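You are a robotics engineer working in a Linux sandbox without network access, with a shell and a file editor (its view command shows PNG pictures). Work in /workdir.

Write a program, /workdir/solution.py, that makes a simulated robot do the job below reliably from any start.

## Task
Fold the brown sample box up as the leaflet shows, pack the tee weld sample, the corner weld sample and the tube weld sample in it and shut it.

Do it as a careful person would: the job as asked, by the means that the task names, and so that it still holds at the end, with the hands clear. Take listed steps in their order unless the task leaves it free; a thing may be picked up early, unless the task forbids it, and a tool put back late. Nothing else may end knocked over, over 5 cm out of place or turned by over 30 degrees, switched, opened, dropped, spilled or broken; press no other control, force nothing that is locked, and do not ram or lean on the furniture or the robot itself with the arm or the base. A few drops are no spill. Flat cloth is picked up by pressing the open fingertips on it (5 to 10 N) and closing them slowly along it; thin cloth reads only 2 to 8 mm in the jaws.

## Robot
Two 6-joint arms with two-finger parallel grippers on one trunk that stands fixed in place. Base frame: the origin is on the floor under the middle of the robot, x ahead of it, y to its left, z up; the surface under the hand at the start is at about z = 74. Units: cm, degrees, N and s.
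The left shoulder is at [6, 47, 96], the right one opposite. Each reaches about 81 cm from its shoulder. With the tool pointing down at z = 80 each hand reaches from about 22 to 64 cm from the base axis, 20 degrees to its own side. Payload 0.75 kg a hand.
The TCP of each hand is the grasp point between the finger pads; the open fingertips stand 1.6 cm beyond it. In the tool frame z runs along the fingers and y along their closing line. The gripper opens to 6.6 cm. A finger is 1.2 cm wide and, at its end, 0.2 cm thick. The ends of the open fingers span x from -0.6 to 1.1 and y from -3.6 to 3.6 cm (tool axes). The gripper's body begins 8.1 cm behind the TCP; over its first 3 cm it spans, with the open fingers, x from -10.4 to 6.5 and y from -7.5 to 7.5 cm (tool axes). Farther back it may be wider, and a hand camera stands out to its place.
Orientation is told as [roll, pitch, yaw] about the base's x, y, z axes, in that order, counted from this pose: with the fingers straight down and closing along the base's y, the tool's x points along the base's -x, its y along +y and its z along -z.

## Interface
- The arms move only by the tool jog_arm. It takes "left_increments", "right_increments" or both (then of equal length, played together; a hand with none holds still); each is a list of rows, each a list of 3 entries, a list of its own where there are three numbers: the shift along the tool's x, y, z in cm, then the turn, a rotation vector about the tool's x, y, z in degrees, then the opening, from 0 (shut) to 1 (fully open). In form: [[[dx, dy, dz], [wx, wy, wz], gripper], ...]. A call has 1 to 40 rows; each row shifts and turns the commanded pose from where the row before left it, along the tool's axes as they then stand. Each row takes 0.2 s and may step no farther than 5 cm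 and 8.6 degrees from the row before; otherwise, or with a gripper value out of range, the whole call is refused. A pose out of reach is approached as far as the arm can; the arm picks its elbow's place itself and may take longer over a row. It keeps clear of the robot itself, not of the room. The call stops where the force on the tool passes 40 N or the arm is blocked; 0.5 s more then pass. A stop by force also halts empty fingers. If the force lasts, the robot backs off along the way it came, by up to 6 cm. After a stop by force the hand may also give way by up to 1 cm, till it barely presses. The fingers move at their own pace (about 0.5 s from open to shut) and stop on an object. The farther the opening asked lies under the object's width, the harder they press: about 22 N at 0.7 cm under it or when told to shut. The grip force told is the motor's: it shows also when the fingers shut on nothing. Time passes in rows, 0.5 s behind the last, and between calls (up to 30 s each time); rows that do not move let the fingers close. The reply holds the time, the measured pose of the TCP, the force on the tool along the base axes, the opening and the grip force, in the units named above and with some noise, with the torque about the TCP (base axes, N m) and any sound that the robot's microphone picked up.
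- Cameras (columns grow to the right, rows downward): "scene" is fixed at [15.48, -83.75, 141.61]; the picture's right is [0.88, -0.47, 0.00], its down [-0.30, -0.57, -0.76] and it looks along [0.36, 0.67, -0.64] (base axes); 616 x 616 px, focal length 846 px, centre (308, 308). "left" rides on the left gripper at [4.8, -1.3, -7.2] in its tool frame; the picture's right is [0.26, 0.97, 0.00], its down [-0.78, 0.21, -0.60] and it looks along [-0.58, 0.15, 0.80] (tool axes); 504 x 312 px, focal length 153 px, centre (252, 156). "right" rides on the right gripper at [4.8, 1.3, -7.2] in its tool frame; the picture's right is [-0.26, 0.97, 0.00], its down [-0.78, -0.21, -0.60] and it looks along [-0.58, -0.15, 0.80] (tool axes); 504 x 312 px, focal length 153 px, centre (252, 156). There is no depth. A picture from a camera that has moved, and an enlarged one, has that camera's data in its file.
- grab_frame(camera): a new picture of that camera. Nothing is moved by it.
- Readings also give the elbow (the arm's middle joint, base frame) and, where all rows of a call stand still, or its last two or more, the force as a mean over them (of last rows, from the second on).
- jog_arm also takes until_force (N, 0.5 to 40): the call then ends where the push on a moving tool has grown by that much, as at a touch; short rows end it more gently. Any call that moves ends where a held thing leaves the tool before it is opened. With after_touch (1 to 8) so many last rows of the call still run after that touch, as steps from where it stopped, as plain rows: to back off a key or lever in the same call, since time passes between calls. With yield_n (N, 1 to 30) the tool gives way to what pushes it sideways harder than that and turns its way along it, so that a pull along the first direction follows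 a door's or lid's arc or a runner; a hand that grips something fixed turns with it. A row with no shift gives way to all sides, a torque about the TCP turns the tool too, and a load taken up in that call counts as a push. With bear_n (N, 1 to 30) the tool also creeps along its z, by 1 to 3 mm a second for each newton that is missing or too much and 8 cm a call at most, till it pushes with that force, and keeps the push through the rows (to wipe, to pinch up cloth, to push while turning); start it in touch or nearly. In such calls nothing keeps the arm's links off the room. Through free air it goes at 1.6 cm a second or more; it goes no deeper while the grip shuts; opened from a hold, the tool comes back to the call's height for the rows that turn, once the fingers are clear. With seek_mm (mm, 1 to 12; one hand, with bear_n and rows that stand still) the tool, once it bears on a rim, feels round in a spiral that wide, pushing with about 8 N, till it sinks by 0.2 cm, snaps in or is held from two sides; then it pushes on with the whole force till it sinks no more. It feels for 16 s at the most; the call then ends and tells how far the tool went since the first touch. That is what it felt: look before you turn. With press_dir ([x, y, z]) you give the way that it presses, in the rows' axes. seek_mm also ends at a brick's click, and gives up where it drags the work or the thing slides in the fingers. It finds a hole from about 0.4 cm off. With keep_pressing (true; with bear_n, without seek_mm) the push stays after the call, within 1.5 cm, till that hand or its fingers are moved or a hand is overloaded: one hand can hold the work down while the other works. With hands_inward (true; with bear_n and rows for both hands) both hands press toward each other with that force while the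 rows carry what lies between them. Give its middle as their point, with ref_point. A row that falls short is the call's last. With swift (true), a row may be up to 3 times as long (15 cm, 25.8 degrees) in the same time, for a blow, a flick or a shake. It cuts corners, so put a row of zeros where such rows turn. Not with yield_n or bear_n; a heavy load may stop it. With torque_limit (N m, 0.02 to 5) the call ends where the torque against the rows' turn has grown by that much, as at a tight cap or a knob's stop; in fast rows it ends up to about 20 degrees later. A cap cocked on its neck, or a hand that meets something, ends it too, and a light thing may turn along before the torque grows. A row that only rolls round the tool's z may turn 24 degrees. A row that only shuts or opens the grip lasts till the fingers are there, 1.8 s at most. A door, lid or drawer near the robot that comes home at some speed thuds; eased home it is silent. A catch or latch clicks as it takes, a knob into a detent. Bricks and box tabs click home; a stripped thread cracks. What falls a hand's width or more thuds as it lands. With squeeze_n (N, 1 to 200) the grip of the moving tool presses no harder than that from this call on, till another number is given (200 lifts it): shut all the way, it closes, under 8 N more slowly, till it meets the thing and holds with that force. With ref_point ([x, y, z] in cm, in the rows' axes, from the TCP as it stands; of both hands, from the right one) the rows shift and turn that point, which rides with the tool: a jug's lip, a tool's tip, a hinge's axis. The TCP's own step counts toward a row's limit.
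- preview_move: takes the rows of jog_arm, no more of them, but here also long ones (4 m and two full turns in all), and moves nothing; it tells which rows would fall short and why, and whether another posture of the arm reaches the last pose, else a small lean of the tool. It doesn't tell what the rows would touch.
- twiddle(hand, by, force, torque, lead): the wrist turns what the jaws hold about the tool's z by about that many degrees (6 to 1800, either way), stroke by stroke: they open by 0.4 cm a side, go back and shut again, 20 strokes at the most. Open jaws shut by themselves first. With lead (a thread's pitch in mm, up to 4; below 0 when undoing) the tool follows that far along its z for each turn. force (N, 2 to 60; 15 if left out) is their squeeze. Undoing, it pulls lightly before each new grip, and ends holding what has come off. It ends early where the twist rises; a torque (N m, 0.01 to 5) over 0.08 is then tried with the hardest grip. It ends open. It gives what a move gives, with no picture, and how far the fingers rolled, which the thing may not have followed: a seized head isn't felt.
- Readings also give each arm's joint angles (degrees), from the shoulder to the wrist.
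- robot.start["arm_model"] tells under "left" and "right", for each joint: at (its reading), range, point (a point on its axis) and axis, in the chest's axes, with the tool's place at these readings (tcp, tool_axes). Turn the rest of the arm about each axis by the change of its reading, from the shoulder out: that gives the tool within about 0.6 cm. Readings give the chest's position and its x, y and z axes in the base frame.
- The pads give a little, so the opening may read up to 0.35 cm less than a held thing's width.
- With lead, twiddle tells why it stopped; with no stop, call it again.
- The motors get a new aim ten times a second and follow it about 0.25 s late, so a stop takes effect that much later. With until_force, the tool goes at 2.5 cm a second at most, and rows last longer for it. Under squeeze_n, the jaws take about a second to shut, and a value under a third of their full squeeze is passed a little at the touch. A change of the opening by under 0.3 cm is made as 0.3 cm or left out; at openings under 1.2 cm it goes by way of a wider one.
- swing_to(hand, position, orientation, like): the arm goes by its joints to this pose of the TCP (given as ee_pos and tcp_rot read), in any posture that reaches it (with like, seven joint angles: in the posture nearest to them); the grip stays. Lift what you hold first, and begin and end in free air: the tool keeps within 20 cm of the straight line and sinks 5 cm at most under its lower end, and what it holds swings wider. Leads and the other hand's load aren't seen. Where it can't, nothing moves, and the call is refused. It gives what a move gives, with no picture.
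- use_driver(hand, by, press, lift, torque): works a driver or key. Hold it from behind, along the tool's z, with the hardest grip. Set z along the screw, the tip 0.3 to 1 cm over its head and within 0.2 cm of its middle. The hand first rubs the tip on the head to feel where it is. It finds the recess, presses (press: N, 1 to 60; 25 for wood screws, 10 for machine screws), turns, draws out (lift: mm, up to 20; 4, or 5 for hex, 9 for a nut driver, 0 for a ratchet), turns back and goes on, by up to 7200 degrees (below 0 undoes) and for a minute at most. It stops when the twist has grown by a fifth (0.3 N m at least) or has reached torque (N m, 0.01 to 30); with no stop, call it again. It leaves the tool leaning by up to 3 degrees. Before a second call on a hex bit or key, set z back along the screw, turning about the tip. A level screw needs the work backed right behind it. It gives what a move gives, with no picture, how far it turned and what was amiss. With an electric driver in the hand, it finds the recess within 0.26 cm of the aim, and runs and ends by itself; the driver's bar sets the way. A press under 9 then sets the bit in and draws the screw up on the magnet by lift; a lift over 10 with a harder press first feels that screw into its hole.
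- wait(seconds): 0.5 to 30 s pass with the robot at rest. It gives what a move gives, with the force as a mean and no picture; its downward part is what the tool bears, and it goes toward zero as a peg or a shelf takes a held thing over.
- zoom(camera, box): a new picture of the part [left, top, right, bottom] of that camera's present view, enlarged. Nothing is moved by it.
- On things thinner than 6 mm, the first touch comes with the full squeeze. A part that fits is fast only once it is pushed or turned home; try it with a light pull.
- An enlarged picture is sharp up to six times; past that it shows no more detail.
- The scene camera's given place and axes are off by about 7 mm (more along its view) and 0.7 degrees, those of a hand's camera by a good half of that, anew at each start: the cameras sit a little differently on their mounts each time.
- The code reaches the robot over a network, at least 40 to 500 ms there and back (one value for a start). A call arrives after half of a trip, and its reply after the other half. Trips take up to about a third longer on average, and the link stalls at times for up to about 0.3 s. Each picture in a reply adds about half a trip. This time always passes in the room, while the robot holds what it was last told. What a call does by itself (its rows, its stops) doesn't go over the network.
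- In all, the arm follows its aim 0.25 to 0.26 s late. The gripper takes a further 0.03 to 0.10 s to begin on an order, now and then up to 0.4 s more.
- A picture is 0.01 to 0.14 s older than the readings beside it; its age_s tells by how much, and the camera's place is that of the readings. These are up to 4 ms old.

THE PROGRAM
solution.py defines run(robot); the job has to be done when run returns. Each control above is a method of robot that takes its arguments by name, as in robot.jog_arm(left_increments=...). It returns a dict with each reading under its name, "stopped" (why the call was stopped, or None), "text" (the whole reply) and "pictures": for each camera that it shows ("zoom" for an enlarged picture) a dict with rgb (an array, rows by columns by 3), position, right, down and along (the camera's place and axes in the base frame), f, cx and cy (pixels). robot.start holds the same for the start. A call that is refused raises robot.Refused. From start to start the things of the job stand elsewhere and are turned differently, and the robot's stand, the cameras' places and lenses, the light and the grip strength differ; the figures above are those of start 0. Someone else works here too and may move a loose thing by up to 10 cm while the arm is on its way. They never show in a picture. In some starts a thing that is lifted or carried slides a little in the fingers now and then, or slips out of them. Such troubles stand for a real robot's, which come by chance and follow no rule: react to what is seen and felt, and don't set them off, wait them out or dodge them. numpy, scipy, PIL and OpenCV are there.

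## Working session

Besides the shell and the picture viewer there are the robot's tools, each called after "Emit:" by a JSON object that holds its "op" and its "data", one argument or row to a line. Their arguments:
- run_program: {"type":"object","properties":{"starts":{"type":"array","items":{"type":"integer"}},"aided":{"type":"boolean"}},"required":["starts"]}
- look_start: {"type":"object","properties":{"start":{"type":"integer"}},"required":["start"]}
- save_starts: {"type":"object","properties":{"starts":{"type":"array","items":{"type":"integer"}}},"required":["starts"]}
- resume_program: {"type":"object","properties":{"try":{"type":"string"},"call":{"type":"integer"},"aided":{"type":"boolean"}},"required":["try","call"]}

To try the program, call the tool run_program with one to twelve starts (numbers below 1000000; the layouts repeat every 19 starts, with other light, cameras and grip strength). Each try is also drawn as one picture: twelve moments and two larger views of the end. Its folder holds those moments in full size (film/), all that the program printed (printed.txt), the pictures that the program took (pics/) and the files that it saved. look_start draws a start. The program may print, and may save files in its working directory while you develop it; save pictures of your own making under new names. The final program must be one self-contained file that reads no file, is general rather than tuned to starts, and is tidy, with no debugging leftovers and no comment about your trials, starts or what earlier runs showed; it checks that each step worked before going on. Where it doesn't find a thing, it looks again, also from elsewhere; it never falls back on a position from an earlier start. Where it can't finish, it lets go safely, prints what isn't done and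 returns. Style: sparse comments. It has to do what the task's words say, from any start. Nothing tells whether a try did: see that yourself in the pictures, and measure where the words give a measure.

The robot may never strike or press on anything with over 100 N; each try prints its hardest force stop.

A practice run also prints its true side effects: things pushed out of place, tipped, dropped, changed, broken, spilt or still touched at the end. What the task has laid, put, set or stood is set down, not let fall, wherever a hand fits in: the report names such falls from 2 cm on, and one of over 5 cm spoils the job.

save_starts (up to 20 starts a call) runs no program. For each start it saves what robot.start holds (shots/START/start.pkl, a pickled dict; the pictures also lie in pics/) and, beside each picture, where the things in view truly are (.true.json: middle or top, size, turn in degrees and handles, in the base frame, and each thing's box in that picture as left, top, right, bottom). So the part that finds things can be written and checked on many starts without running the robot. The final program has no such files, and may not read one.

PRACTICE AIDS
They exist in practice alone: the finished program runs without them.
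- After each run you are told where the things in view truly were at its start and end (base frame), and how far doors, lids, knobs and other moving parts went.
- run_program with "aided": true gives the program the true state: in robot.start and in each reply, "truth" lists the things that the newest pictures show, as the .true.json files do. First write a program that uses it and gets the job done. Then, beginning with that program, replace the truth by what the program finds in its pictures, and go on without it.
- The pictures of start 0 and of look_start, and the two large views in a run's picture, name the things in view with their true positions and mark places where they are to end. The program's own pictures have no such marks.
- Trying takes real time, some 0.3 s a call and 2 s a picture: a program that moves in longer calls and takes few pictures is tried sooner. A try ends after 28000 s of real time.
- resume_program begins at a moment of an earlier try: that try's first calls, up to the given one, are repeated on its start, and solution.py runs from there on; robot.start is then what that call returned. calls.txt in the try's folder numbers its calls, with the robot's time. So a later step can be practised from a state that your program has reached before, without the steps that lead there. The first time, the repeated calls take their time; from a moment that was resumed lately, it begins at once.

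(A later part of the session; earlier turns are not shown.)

```bash
cd /workdir && cat src/g_lid.py src/h_pack.py dev/dbg.py dev/x4.py dev/fake.py dev/mk.sh dev/log.sh
```

```text
# ---------------------------------------------------------------- the lid

STRADDLE = 6.
LEAVES = [('wing', -1), ('wing', 1), 'flap']
BACK_CREASE = vec(0, WALL_Y, HALF_CARD)
STANCES = [{'base': 0, 'back': a} for a in range(0, 72, 8)] + [{'base': a, 'back': 0} for a in range(24, 72, 8)]


def outside(name, radius, **angles):
    """The point of a panel's outer face that lies this far from the middle of its crease, and the way into the panel there."""
    R, t = Box((0, 0, 0), angles).frames()[name]
    return R @ (PANELS[name].pivot + PANELS[name].away * radius - UP * HALF_CARD) + t - UP * TABLE, R[:, 2]


def leaf_crease(name):
    """The middle of the crease of a wing or the flap, and the bearing away from the lid there."""
    return ((0, FLAP_Y), 90) if name == 'flap' else ((name[1] * WING_X, 15.7), 90 - 90 * name[1])


class Lidder(Folder):
    def carry_way(self, place, x, flip, lean):
        p, R = vec(x, -5.3, 1.6), tool(90 * flip - 90, lean, 0)
        boxes = [self.box.towards(place, t) for t in np.linspace(0, 1, 6)]
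        way = [(self.box.local(box.world(p)), self.box.axes.T @ box.axes @ R, 0, NO_PUSH) for box in boxes]
        return [(p + UP * 7, R, 0.5, NO_PUSH)] + way

    def carry_plan(self, place):
        return Ways(partial(self.carry_way, place), lambda x, flip, lean: abs(x) / 10 + abs(lean) / 40, (0, -4, 4), FLIPS, (0, 15, -15, 30, -30)), None

    def carry(self, place):
        """Slides the box to a place by its front wall."""
        if self.box.angles['base'] > 10:
            self.lower()
        hand, *kind = self.set_up(self.carry_plan(place)[0])
        way = self.carry_way(place, *kind)
        self.go(**{hand: [(*way[1][:2], 0.5), way[1]]}, rest=3, step=1)
        self.go(**{hand: way[1:]}, step=1, spin=4, rest=2)
        self.box = Box(place, self.box.angles)
        self.go(**{hand: [(None, None, 0.5), (), (), way[0]]})
        self.relook()

    def tilt_way(self, s, flip, lean):
        """The jaws hold a side and rear the tray up about the back wall's crease."""
        p, R = vec(s * SIDE_X, 3, 1.6), tool(90 * flip, lean, -90)
        way = [(BACK_CREASE + rx(-a) @ (p - BACK_CREASE) + UP * 0.1, rx(-a) @ R, 0, NO_PUSH) for a in np.linspace(0, 94, 5)]
        return [(p + UP * 7, R, 0.45, NO_PUSH)] + way

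    def tilt_plan(self):
        return Ways(self.tilt_way, lambda s, flip, lean: abs(lean - 35) / 20, SIDES, FLIPS, (40, 35, 30, 20)), None

    def raise_back(self):
        """Creases the back wall against the table; it comes up when the tray is set down again."""
        hand, *kind = self.set_up(self.tilt_plan()[0])
        way, self.doubts = self.tilt_way(*kind), [STANCES]
        self.go(**{hand: (*way[1][:2], 0.45)}, free=True)
        self.go(**{hand: way[1]}, rest=4)
        self.go(**{hand: way[2:]}, spin=4)
        peek(self, 'peak')
        self.rig.wait(10)
        self.go(**{hand: way[-2:0:-1]}, step=1.2, spin=4, rest=2)
        self.go(**{hand: [(None, None, 0.45), (), (), (), (way[1][0] + UP * 8,)]})
        self.box = self.box.bent({'back': 44})
        self.relook()

    def bend_way(self, name, skew, flip, first, peak):
        """The jaws take a wing or the flap from its edge and turn it about its crease."""
        L, t = Box((0, 0, 0), self.box.angles).frames()['lid']
        crease = L @ vec(*leaf_crease(name)[0], HALF_CARD) + t - UP * TABLE
        out, inner, along = L @ PANELS[name].away, L[:, 2], L[:, int(name != 'flap')]

        def point(a, back, low, grip):
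            radial, normal = out * cos(a) + inner * sin(a), inner * cos(a) - out * sin(a)
            R = axes(-radial * cos(skew) - along * sin(skew), normal * flip)
            return crease + 1.2 * radial - low * inner - back * R[:, 2], R, grip, NO_PUSH

        rest = 0.6 * (peak - 15)
        return ([point(first, 5, 1, 1), point(first, 0, 1, 1), point(first, 0, 1, 0.2), point(first, 0, 0.5, 0)]
                + [point(a, 0, 0.5, 0) for a in (*np.linspace(first, peak, 5)[1:], (peak + rest) / 2, rest)]
                + [point(rest, 0, 0.5, 0.6), point(rest, 5, 0.5, 0.6)])

    def bend_plan(self, name):
        skews, peaks = ((0, 20, -20, 40, -40), (85, 70)) if name == 'flap' else ((20, 30, 42, 55), (105, 85, 70))
        return (Ways(partial(self.bend_way, name), lambda skew, flip, first, peak: (peaks[0] - peak) / 60 + (first - 35) / 30 + abs(skew) / 100,
                     skews, FLIPS, (35, 45, 55), peaks, check=slice(0, 8)), tip_holds([(0, 0.5), (4, 0.5), (-4, 0.5)], -90))

    def bend(self, name):
        if self.box.angles['base'] > 10:
            self.lower()
        hand, *kind = self.set_up(*self.bend_plan(name))
        way, self.doubts = self.bend_way(name, *kind), [any_angle(name, -24, 80)]
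        self.go(**{hand: way[:2]}, free=True)
        self.go(**{hand: way[2:4]}, rest=2)
        self.go(**{hand: way[4:8]})
        peek(self, 'peak')
        self.go(**{hand: way[8:]})
        self.box = self.box.bent({name: 0.6 * (kind[3] - 20)})
        self.relook()

    def crease_way(self, plane):
        """The inner fingertip holds the lid on the table while the outer one leans over and folds the leaf in."""
        way = [plane.finger(-3.8, 0.1 + plane.floor + 0.2 * sin(lean), -lean, gap, (-inward, -17), outer=False) for lean, gap, inward in (
            (4, SPAN, 0), (9, 5.9, 1), (17, 5, 2), (24, 4.2, 2), (27, 3.3, 2), (26, 2.6, 2), (22, 2, 2), (15, 1.6, 2), (7, 1.5, 1))]
        raised = np.linspace(self.box.angles['back'] + 25, 5, 5)
        return [(BACK_CREASE + rx(a) @ (way[0][0] - BACK_CREASE), *way[0][1:3], NO_PUSH) for a in raised] + way

    def crease_plan(self, name):
        origin, outward = leaf_crease(name)
        return plane_ways(self.crease_way, [origin], outward, TILTS + (30, -30), slice(1, 10 if name == 'flap' else None, 2)), None

    def crease(self, name):
        """Wings are folded flat, so that they stand square; the flap less far, so that it will spring against the front wall."""
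        hand, plane = self.set_up(self.crease_plan(name)[0])
        way, self.doubts = self.crease_way(plane), [STANCES, any_angle(name, 0, 120)]
        depth = 5 + (self.whim > 0.5) if name == 'flap' else 8 + (self.whim > 0)
        self.go(**{hand: way[1:5]}, step=1)
        self.go(**{hand: [way[5][:3], way[5]]}, step=0.5)
        self.box = self.box.bent({'back': 0, 'base': self.box.angles['base'] + self.box.angles['back']})
        peek(self, 'down', plane.outer(self.box, self.rig[hand]))
        self.go(**{hand: way[6:5 + depth]}, step=0.35, spin=3, rest=15)
        peek(self, 'peak', plane.outer(self.box, self.rig[hand]))
        away = [plane.finger(-3.8, 0.2 + plane.floor + z, -lean, gap, (0, -force), outer=False)
                for lean, gap, force, z in ((22, 3.5, 3, 0), (15, 6, 0, 0), (15, 6, 0, 8))]
        self.go(**{hand: away})
        self.box = self.box.bent({name: 64 if name == 'flap' else 96})
        self.relook()

    def lower_way(self, x, facing, lean, towards):
        R = tool(facing, lean, towards)
        way = [BACK_CREASE + rx(-a) @ (vec(x, 1.5, 0.4 + lowest(R)) - BACK_CREASE) for a in np.linspace(self.box.angles['base'] + 15, 0, 4)]
        return [(p, R, 0, NO_PUSH) for p in (way[0] + vec(0, 2, 6), *way, way[-1] + UP * 8)]

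    def lower(self):
        """Tips the tray back onto its base."""
        hand, *kind = self.set_up(Ways(self.lower_way, lambda x, facing, lean, towards: lean / 30 + abs(x) / 20 + abs(sin(facing)) * 0.3,
                                       (0, -4, 4), range(0, 360, 45), (10, 20), (45, 90, 135), check=slice(0, None, 2)))
        self.doubts = [STANCES]
        self.go(**{hand: self.lower_way(*kind)[1:]}, step=1)
        self.box = self.box.bent({'base': 0, 'back': self.box.angles['base']})
        self.relook()
        if self.box.angles['base'] > 10:
            raise Trouble('the tray stays reared up')
        self.box = self.box.bent({'base': 0})

    def on_lid(self, lid, lean, facing, tilt, push):
        R = tool(facing, lean, 90) @ ry(tilt)
        p = outside('lid', 4.9, back=90, lid=lid)[0] + UP * 0.5 * abs(sin(tilt))
        return p + vec(0, cos(lean), -sin(lean)) * STRADDLE / 2, R, STRADDLE / SPAN, vec(*push)

    def shut_way(self, facing, tilt):
        """One finger draws the lid's top corner over with its slanted side, bearing down on it; the other ends up behind the back wall."""
        def corner(back, lid, lean, beyond, clear=0.):
            p = outside('lid', FLAP_Y - TOP_Y + HALF_CARD, back=back, lid=lid)[0]
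            return (p - vec(0, sin(lean), cos(lean)) * beyond + vec(0, cos(lean), -sin(lean)) * (0.3 + 0.28 * beyond + clear + STRADDLE / 2),
                    tool(facing, lean, 90) @ ry(tilt), STRADDLE / SPAN, NO_PUSH)

        back, lid = self.box.angles['back'], self.box.angles['lid']
        return [corner(back, lid, 20, -4, 2), corner(back, lid, 20, 1.5, 2), corner(60, lid + 3, 16, 1.5), corner(80, lid + 6, 4, 1.7),
                corner(91, 12, -8, 2.5), corner(91, 24, -15, 4), corner(91, 35, -17, 5.2),
                *[self.on_lid(lid, lean, facing, tilt, (0, 0, -2.5)) for lid, lean in ((46, -8), (56, 8), (62, 20), (66, 32))]]

    def tuck_way(self, lid, facing, lean, towards):
        """The shut fingertips push the flap in while the lid stands a little open, and go down with it."""
        R, way, rest = tool(facing, lean, towards), [], self.box.angles['flap']
        for lid, flap, radius, force in ((lid, rest - 35, 2.5, 0), (lid, rest, 2, 0), (lid, (rest + 108) / 2, 1.9, 3), (lid, 108, 1.8, 5), (79, 104, 1.6, 5)):
            p, inward = outside('flap', radius, back=89, lid=lid, flap=flap)
            way.append((p - inward * 0.3, R, 0, vec(0, force, 0)))
        return [(way[0][0] + vec(0, -3, 1), R, 0, NO_PUSH), *way]

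    def shut_plan(self):
        return (Ways(partial(self.tuck_way, 66), lambda facing, lean, towards: abs(towards + 90) / 100 + 0.3 * abs(sin(facing)),
                     range(0, 360, 45), (20, 35, 50), range(-130, -49, 20), check=slice(1, None, 2)),
                Ways(self.shut_way, lambda facing, tilt: abs(tilt) / 40, (0, 180), (0, 15, -15, 30, -30)), True)

    def shut(self):
        choice = self.share(*self.shut_plan())
        if not choice:
            raise Trouble('the hands cannot both get at the lid')
        _, other, tuck_kind, kind = choice
        note('share', choice)
        hand = OTHER[other]
        self.hover(**{hand: self.shut_way(*kind)[0], other: self.local_aside(other)})
        if self.relook() > 2:
            raise Trouble('the box has moved')
        way, stances = self.shut_way(*kind), [{'back': back, 'lid': lid} for back, lid in product(range(40, 91, 10), range(0, 91, 10))]
        self.doubts = [stances, any_angle('flap', 20, 110)]
        self.go(**{hand: way[1:]}, step=0.7, spin=4)
        self.box = self.box.bent({'back': 91, 'lid': 63})
        self.hover(**{other: self.tuck_way(63, *tuck_kind)[0]})
        self.relook()
        snap(self, (0, 0, 5), 13, 'ready')
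        tuck, self.doubts = self.tuck_way(self.box.angles['lid'] + 1, *tuck_kind), [stances, any_angle('flap', 20, 110)]
        self.go(**{other: tuck[1:-1], hand: (None, None, None, (0, -2, -2.5))}, step=0.5, rest=1)
        snap(self, (0, 0, 5), 13, 'pushed')
        self.go(**{hand: self.on_lid(80, 32, *kind, (0, -3, -6)), other: tuck[-1]}, step=0.3, rest=1)
        snap(self, (0, 0, 5), 13, 'in')
        self.go(**{hand: self.on_lid(84, 32, *kind, (0, 0, -6)), other: [(vec(0, -5.8, 5), None, None, NO_PUSH), tuck[0]]})
        self.go(**{hand: self.on_lid(91, 32, *kind, (0, 0, -5))}, step=0.3, rest=3)
        snap(self, (0, 0, 5), 13, 'down')
        self.go(**{hand: [(None, None, None, NO_PUSH), (way[-1][0] + vec(0, 1, 12),)]})
        self.box = self.box.bent({'back': 89, 'lid': 92, 'flap': 86})
        self.rig.wait(5)
        self.relook()


# ---------------------------------------------------------------- the samples

SLOTS = {'tee': (-5, 0.3), 'corner': (0, 0.3), 'tube': (5, 0.3)}
JAWS = {'tee': (0.1, 2.4), 'corner': (0.1, 2.4), 'tube': (1.8, 4.6)}


class Packer(Lidder):
    def transfer_way(self, name, goal, turned, tilt, via):
        """The jaws take a sample by its upright part and carry it low, round the lid and over the wall, to a place in the box's axes."""
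        start = vec(*self.box.local((*self.samples[name][:2], TABLE))[:2], wrap(self.samples[name][2] - self.box.place[2]))
        stops = np.array([start[:2], *via, goal[:2]])
        along = np.r_[0, np.cumsum(length(np.diff(stops, axis=0)) + 0.01)]
        grip, way = JAWS[name][1] / SPAN, []
        for t in np.linspace(0, 1, 8):
            x, y = (np.interp(t * along[-1], along, c) for c in stops.T)
            A = rz(start[2] + (goal[2] - start[2]) * t)
            high = 5 if self.locked and abs(x) < 20 and abs(y) < 17 else 2.8
            way.append((vec(x, y, 0.85 + 0.5 * abs(sin(tilt)) + high) + A[:, 1] * SAMPLES[name][2], A @ tool(turned) @ ry(tilt), 0, NO_PUSH))
        first, last = ((vec(*p[:2], 0.85 + 0.5 * abs(sin(tilt))), R, grip, NO_PUSH) for p, R, _, _ in (way[0], way[-1]))
        return [(first[0] + UP * 7, *first[1:]), first, *way, last]

    def plan_transfer(self, name, goals, vias):
        ways = Ways(partial(self.transfer_way, name), lambda goal, turned, tilt, via: abs(tilt) / 12 + len(via) / 4, goals,
                    range(0, 360, 90 if name == 'tube' else 180), (0, 15, -15, 30, -30, 40, -40), vias)
        ways.cost += length(np.diff(ways.p, axis=1)).sum(1) / 40 + length(np.diff(ways.R[..., 0], axis=1)).sum(1) / 5
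        best, walls, lid = (-np.inf, None), self.card_balls(above=1), self.card_balls(above=4.6)
        for hand in HANDS:
            other = self.rig[OTHER[hand]]
            kinds, bodies, margins = self.postures(hand, ways)
            scores = np.minimum(margins, 3) - ways.cost[kinds] - self.whim * self.rng.random(len(kinds))
            for i in np.argsort(-scores)[:150]:
                load = np.c_[self.box.world(ways.p[kinds[i], 2:-2]), np.full(7, 4)]
                balls = bodies[i, :, 0]
                if scores[i] > best[0] and min(apart(balls, lid).min(), apart(balls[:, 6:], walls).min(), apart(load, lid), apart(load, self.leaflet),
                                               apart(balls, other.balls(other.solve(*self.aside(other.name)[:2]), 1)).min() - 1) > 0:
                    best = (scores[i], (hand, ways.kinds[kinds[i]]))
        return best[1]

    def peer(self, hand, spot, askew):
        """A hand's goal above a spot, its jaws turned as near as may be to a bearing."""
        ways = Ways(lambda facing, lean, towards: [(self.box.local(vec(*spot[:2], TABLE + 10)), self.box.axes.T @ tool(facing, lean, towards), 1, NO_PUSH)],
                    lambda facing, lean, towards: lean / 25 + abs(sin(facing - askew)) * 2, range(0, 360, 20), (0, 20, 40), range(0, 360, 45))
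        kinds, bodies, margins = self.postures(hand, ways)
        if len(kinds):
            arm = self.rig[hand]
            turned = np.abs(arm.solve(self.box.world(ways.p[kinds, 0]), self.box.axes @ ways.R[kinds, 0]) - arm.q).max(1)
            margins = np.minimum(margins, apart(bodies[:, 0, 0], self.card_balls(above=1)))
            return ways.way(*ways.kinds[kinds[(np.minimum(margins, 3) - ways.cost[kinds] - turned / 200).argmax()]])[0]

    def search(self, name):
        """Looks for a sample round its last known place, then all over the table."""
        last = self.samples.pop(name, None)
        spots = [] if last is None else [last]
        for spot in spots + [(32, 25), (32, -25), (48, 18), (48, -18), (35, 0), (55, 0), (30, 42), (30, -42), (50, -38)]:
            hand, views = HANDS[int(spot[1] < 0)], []
            for askew in (0, 90):
                goal = self.peer(hand, spot, askew)
                if goal:
                    self.hover(**{hand: (goal[0] + UP * 5, *goal[1:]), OTHER[hand]: self.local_aside(OTHER[hand])})
                    views.append(self.view(hand))
            if name in self.spot_samples(views + [self.view('scene')]):
                return
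        raise Trouble('the %s sample is not to be found' % name)

    def transfer(self, name, goals, vias):
        """Takes a sample to the handiest of some places."""
        if name not in self.samples:
            return self.search(name)
        choice, expected = self.plan_transfer(name, goals(), vias), self.samples[name]
        if not choice:
            raise Trouble('no hand can move the %s sample' % name)
        hand, kind = choice
        note('transfer', name, choice)
        arm, way = self.rig[hand], self.transfer_way(name, *kind)
        self.let_go()
        self.hover(**{hand: self.peer(hand, expected, expected[2] + 90) or way[0], OTHER[hand]: self.local_aside(OTHER[hand])})
        views = [self.view(hand)]
        self.hover(**{hand: (*way[0][:2], 0.8)})
        if name not in self.spot_samples(views + [self.view(hand)], expected):
            return self.search(name)
        place, period = self.samples[name], {'tee': 180, 'corner': 360, 'tube': 90}[name]
        place[2] -= period * np.round((place[2] - expected[2]) / period)
        if Box(place).off(expected) > 4:
            return
        way = self.transfer_way(name, vec(*kind[0]), *kind[1:])
        self.go(**{hand: [(way[1][0] + UP * 3, *way[1][1:]), way[1]]}, free=True)
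        self.go(**{hand: (None, None, 0)}, rest=3)
        self.rig.carrying = hand
        for leg, step in ((way[2], 1), (way[3:-1], 1.6), ((way[-1][0] + UP * 1.2,), 1), ((way[-1][0] + UP * 0.1 + UP * 0.2 * bool(self.locked),), 0.5)):
            note('  gap', arm.gap)
            if arm.gap < JAWS[name][0]:
                raise Trouble('the %s sample is not in the jaws' % name)
            try:
                self.go(**{hand: leg}, step=step, free=step > 0.5)
            finally:
                self.samples[name] = vec(*arm.pose()[0][:2], place[2])
        self.rig.carrying = None
        self.samples[name] = vec(*self.box.world((*kind[0][:2], 0))[:2], self.box.place[2] + kind[0][2])
        self.go(**{hand: [(None, None, way[-1][2] * 0.85), (), (), (way[-1][0] + UP * 9,)]})
        self.go(**{hand: (None, None, 0.8)})
        if name not in self.spot_samples([self.view(hand)], self.samples[name]):
            self.search(name)

    def packed(self, name):
        if name not in self.samples:
            return False
        x, y, yaw = self.samples[name]
        corners = self.box.local(vec(x, y, TABLE) + sample_parts(name)[0] @ rz(-yaw))
        return (np.abs(corners[:, :2] - (0, 0.2)) < (8.2, 4.2)).all()

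    def pack(self, name):
        goals = [(*SLOTS[name], yaw) for yaw in range(-270, 271, 90 if name == 'tube' else 180)]
        self.transfer(name, lambda: goals, [[]] + [[(19 * s, y) for y in ys] for s in SIDES for ys in ([0], [16, 0])])

    def in_the_way(self, name, swept):
        return name not in self.samples or length(swept[:, :2] - self.samples[name][:2]).min() < 5.5

    def park(self, name, swept):
        """Sets a sample down clear of where the card will be."""
        def goals():
            spots, here = GRID[::6, ::6].reshape(-1, 3), self.samples[name]
            things = [(swept, 7.5), (self.leaflet, 12)] + [(place[None], 9) for other, place in self.samples.items() if other != name]
            free = np.all([length(spots[:, None, :2] - points[:, :2]).min(1, initial=99) > gap for points, gap in things], 0)
            handy = np.min([np.abs(length(spots[:, :2] - arm.shoulder[:2]) - 40) for arm in self.rig.arms.values()], 0) < 17
            spots = sorted(spots[free & handy & (self.inland(spots) > 6) & (spots[:, 0] > 26)], key=lambda spot: length(spot[:2] - here[:2]))
            if not spots:
                raise Trouble('there is no room for the %s sample' % name)
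            return [(*self.box.local(spot)[:2], wrap(here[2] - self.box.place[2]) + twist) for spot in spots[:8] for twist in (0, 60, -60)]

        self.transfer(name, goals, [[]])


import pickle, base64, zlib
np.set_printoptions(precision=2,suppress=True,linewidth=200)
_log=open('log.txt','w')
def note(*a):
    _log.write(' '.join(str(round(float(x),2)) if isinstance(x,(float,np.floating)) else str(x) for x in a)+'\n'); _log.flush()
def tparse(r):
    t=r.get('truth',[]); t=t['things'] if isinstance(t,dict) else t
    return {x['name'].replace('brown sample box ','').replace('brown sample box','box'):x for x in t}
SHORT={'left side':'ls','right side':'rs','left front ear':'lfe','right front ear':'rfe','left back ear':'lbe','right back ear':'rbe','front wall':'fw','wall top':'wt','inner wall':'iw','back wall':'bw','lid':'lid','left lid wing':'lw','right lid wing':'rw','lid flap':'fl'}
def angs(T): return ' '.join(f"{s}={T[k]['now']:.0f}" for k,s in SHORT.items() if k in T and abs(T[k]['now'])>.5)+(f" box={T['box']['centre'][:2]}{T['box']['yaw']:.0f}"+(f" TILT {T['box']['tilt']}" if T['box']['tilt'] else '') if 'box' in T else '')
class Spy:
    def __init__(s,robot,n=0): s._r=robot; s.n=n; s.start=robot.start; s.Refused=robot.Refused; s.clock=0
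    def __getattr__(s,k):
        f=getattr(s._r,k)
        def g(**kw):
            r=f(**kw); s.n+=1; s.clock=r.get('clock',s.clock)
            for l in r['text'].split('\n'):
                if any(w in l.lower() for w in ('click','thud','sound','heard','crack')): note('  SOUND',l[:150])
            if k=='jog_arm':
                for l in r['text'].split('\n'):
                    if any(w in l for w in ('short','clear','reach','block','itself')): note('  TEXT',l[:300])
            return r
        return g
_scene={}
def snap(j,p=(0,0,2),half=16,tag=''):
    v=_scene['v']; P=j.box.world(p); u,w=v.project(P); s=half*v.f/((P-v.eye)@v.axes[:,2])
    s=min(s,307); u=np.clip(u,s,616-s); w=np.clip(w,s,616-s)
    T=tparse(j.robot.zoom(camera='scene',box=[int(u-s),int(w-s),int(u+s),int(w+s)])); note('SNAP',j.robot.n,f't={j.robot.clock}',tag,angs(T),'err',(j.box.place-[*T['box']['centre'][:2],T['box']['yaw']]).round(1) if 'box' in T else ''); return T
def where(j,*hs):
    note('  ',*[f"{h[0]} {j.tip(h)} want {j.box.local(j.rig[h].goal[0])} F {j.box.axes.T@j.rig[h].force} g {j.rig[h].gap}" for h in hs or HANDS])
def _plain(o):
    if isinstance(o,dict): return {k:_plain(v) for k,v in o.items()}
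    if isinstance(o,list): return [_plain(v) for v in o]
    if isinstance(o,tuple): return tuple(_plain(v) for v in o)
    if type(o).__name__ in ('Box','Arm','Sample','Hold'): return ('@',type(o).__name__,_plain(o.__dict__))
    return o
def _rich(o):
    if isinstance(o,dict): return {k:_rich(v) for k,v in o.items()}
    if isinstance(o,list): return [_rich(v) for v in o]
    if isinstance(o,tuple) and len(o)==3 and isinstance(o[0],str) and o[0]=='@':
        x=globals()[o[1]].__new__(globals()[o[1]]); x.__dict__.update(_rich(o[2])); return x
    if isinstance(o,tuple): return tuple(_rich(v) for v in o)
    return o
def save(j,name):
    d={k:v for k,v in j.__dict__.items() if k not in('robot','rig','sightings')}
    pickle.dump(dict(job=_plain(d),arms=_plain(j.rig.arms),n=j.robot.n,scene=_scene['pic']),open(f'ck_{name}.pkl','wb')); note('CHECKPOINT',name,'call',j.robot.n,'t',j.robot.clock)
def begin(robot,cls):
    if STATE is None:
        j=cls(Spy(robot)); _scene['pic']={**robot.start['pictures']['scene'],'rgb':np.zeros((4,4,3),np.uint8)}
    else:
        d=pickle.loads(zlib.decompress(base64.b64decode(STATE))); j=cls.__new__(cls); j.__dict__.update(_rich(d['job'])); j.robot=Spy(robot,d['n'])
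        j.rig=Rig.__new__(Rig); j.rig.robot=j.robot; j.rig.arms=_rich(d['arms']); j.rig.heard=''; j.rig.take(robot.start); _scene['pic']=d['scene']
    for k in ('anchor','holding'): j.__dict__.setdefault(k,None)
    for a in j.rig.arms.values():
        for k,v in dict(finger=0,drift=np.zeros(6)).items(): a.__dict__.setdefault(k,v)
    _scene['v']=View(_scene['pic'])
    return j
JOB=Packer
def guard(f):
    def run(robot):
        j=begin(robot,JOB)
        try: f(j)
        except Trouble as e:
            note('TROUBLE',e); snap(j); where(j)
        except Exception:
            import traceback; note(traceback.format_exc()[-700:])
    return run
exec(open('/workdir/dev/lib.py').read()); exec(open('/workdir/dev/fake.py').read())
LF=pickle.load(open('/workdir/dev/leaflets.pkl','rb')); HU=pickle.load(open('/workdir/dev/hulls.pkl','rb'))
def snap(*a,**k): pass
peek=save=spotted=looked=snap
def mock(n,place=None):
    F=Fake(start(n)); j=Job(F); T=truth_of(n); j.box=Box(place or [*T['box']['centre'][:2],T['box']['yaw']]); j.leaflet=LF[n]; j.table=HU[n]
    j.samples={k:vec(*T[k+' weld sample']['centre'][:2],T[k+' weld sample']['yaw']) for k in SAMPLES}
    j.view=lambda h:None
    def relook(): j.doubts=[]; return 0
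    j.relook=relook; j.spot_samples=lambda *a:j.samples
    return F,j
if __name__=='__main__' and len(sys.argv)>1:
  for n in eval(sys.argv[1]):
    F,j=mock(n); out=[]
    def note(*a): out.append(f'{a[1][1]} m{a[1][2]:.1f} {time.time()-t:.0f}s' if a[1][1] is not None else 'NONE')
    t=time.time()
    try: j.plan_places()
    except Trouble: pass
    print(n,*out,flush=True)
# kinematic stand-in for the robot: checks paths offline
class Fake:
    class Refused(Exception): pass
    def __init__(s,S):
        s.start=S; s.arms={h:Arm(h,S) for h in HANDS}; s.cmd={h:a.told for h,a in s.arms.items()}; s.q={h:a.q for h,a in s.arms.items()}; s.g={h:1. for h in HANDS}; s.clock=0; s.log=[]
    def reply(s):
        r=dict(s.start,clock=round(s.clock,1),stopped=None,text='')
        for h,a in s.arms.items():
            p,R=s.cmd[h]; q=s.q[h]; k=-a.side
            r[h+'_ee_pos']=list(p); r[h+'_tcp_rot']=Rotation.from_matrix(R@DOWN.T).as_euler('xyz',degrees=True); r[h+'_joint angles']=[k*q[0],q[1],0,q[2],k*q[3],q[4],k*q[5]]; r[h+'_finger_gap']=6.6*s.g[h]; r[h+'_grip_force']=0
        return r
    def jog_arm(s,**kw):
        rows={h:kw[h+'_increments'] for h in HANDS if h+'_increments' in kw}; n=len(next(iter(rows.values()))); assert all(len(r)==n for r in rows.values()) and 0<n<=40
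        for i in range(n):
            for h in rows:
                d,w,g=rows[h][i]; k=3 if kw.get('swift') else 1; assert np.linalg.norm(d)<=5*k and np.linalg.norm(w)<=8.6*k and 0<=g<=1,(d,w,g)
                p,R=s.cmd[h]; s.cmd[h]=(p+R@d,R@turn(w)); s.g[h]=g; a=s.arms[h]; q=a.ik(s.cmd[h][0]+s.cmd[h][1]@TIP,s.cmd[h][1],s.q[h]); assert q is not None; s.q[h]=q
            B={h:s.arms[h].balls(s.q[h],s.g[h]) for h in HANDS}
            s.log.append((s.clock+.2*i,apart(*B.values()),*[s.arms[h].ease(s.q[h]) for h in HANDS],*[(B[h][6:,2]-B[h][6:,3]).min()-74 for h in HANDS]))
        s.clock+=.2*n+.7; return s.reply()
    def grab_frame(s,camera): return s.reply()
    def zoom(s,**k): return s.reply()
    def wait(s,seconds): s.clock+=seconds; return s.reply()
    def report(s,tag=''):
        if s.log: L=np.array(s.log); print(f'{tag:14s} t={s.clock:.0f} apart/easeL/easeR/lowL/lowR',L.min(0)[1:].round(1)); s.log=[]
#!/bin/sh
# mk.sh FILE [checkpoint.pkl]
cd /workdir; cat src/*.py dev/dbg.py "$1" > solution.py
python3 - "$2" >> solution.py <<'EOP'
import sys,base64,zlib,pickle
if sys.argv[1]:
    b=open(sys.argv[1],'rb').read(); print('STATE=%r'%base64.b64encode(zlib.compress(b)).decode()); print('resume at call',pickle.loads(b)['n'],file=sys.stderr)
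else: print('STATE=None')
EOP
python3 -m py_compile solution.py
#!/bin/sh
cd /workdir; d=$(ls -dt runs/* | head -1); echo $d; cat $d/log.txt | sed -E 's/(ls|rs|lfe|rfe|lbe|rbe|fw|wt|iw)=[0-9]+ //g'
```

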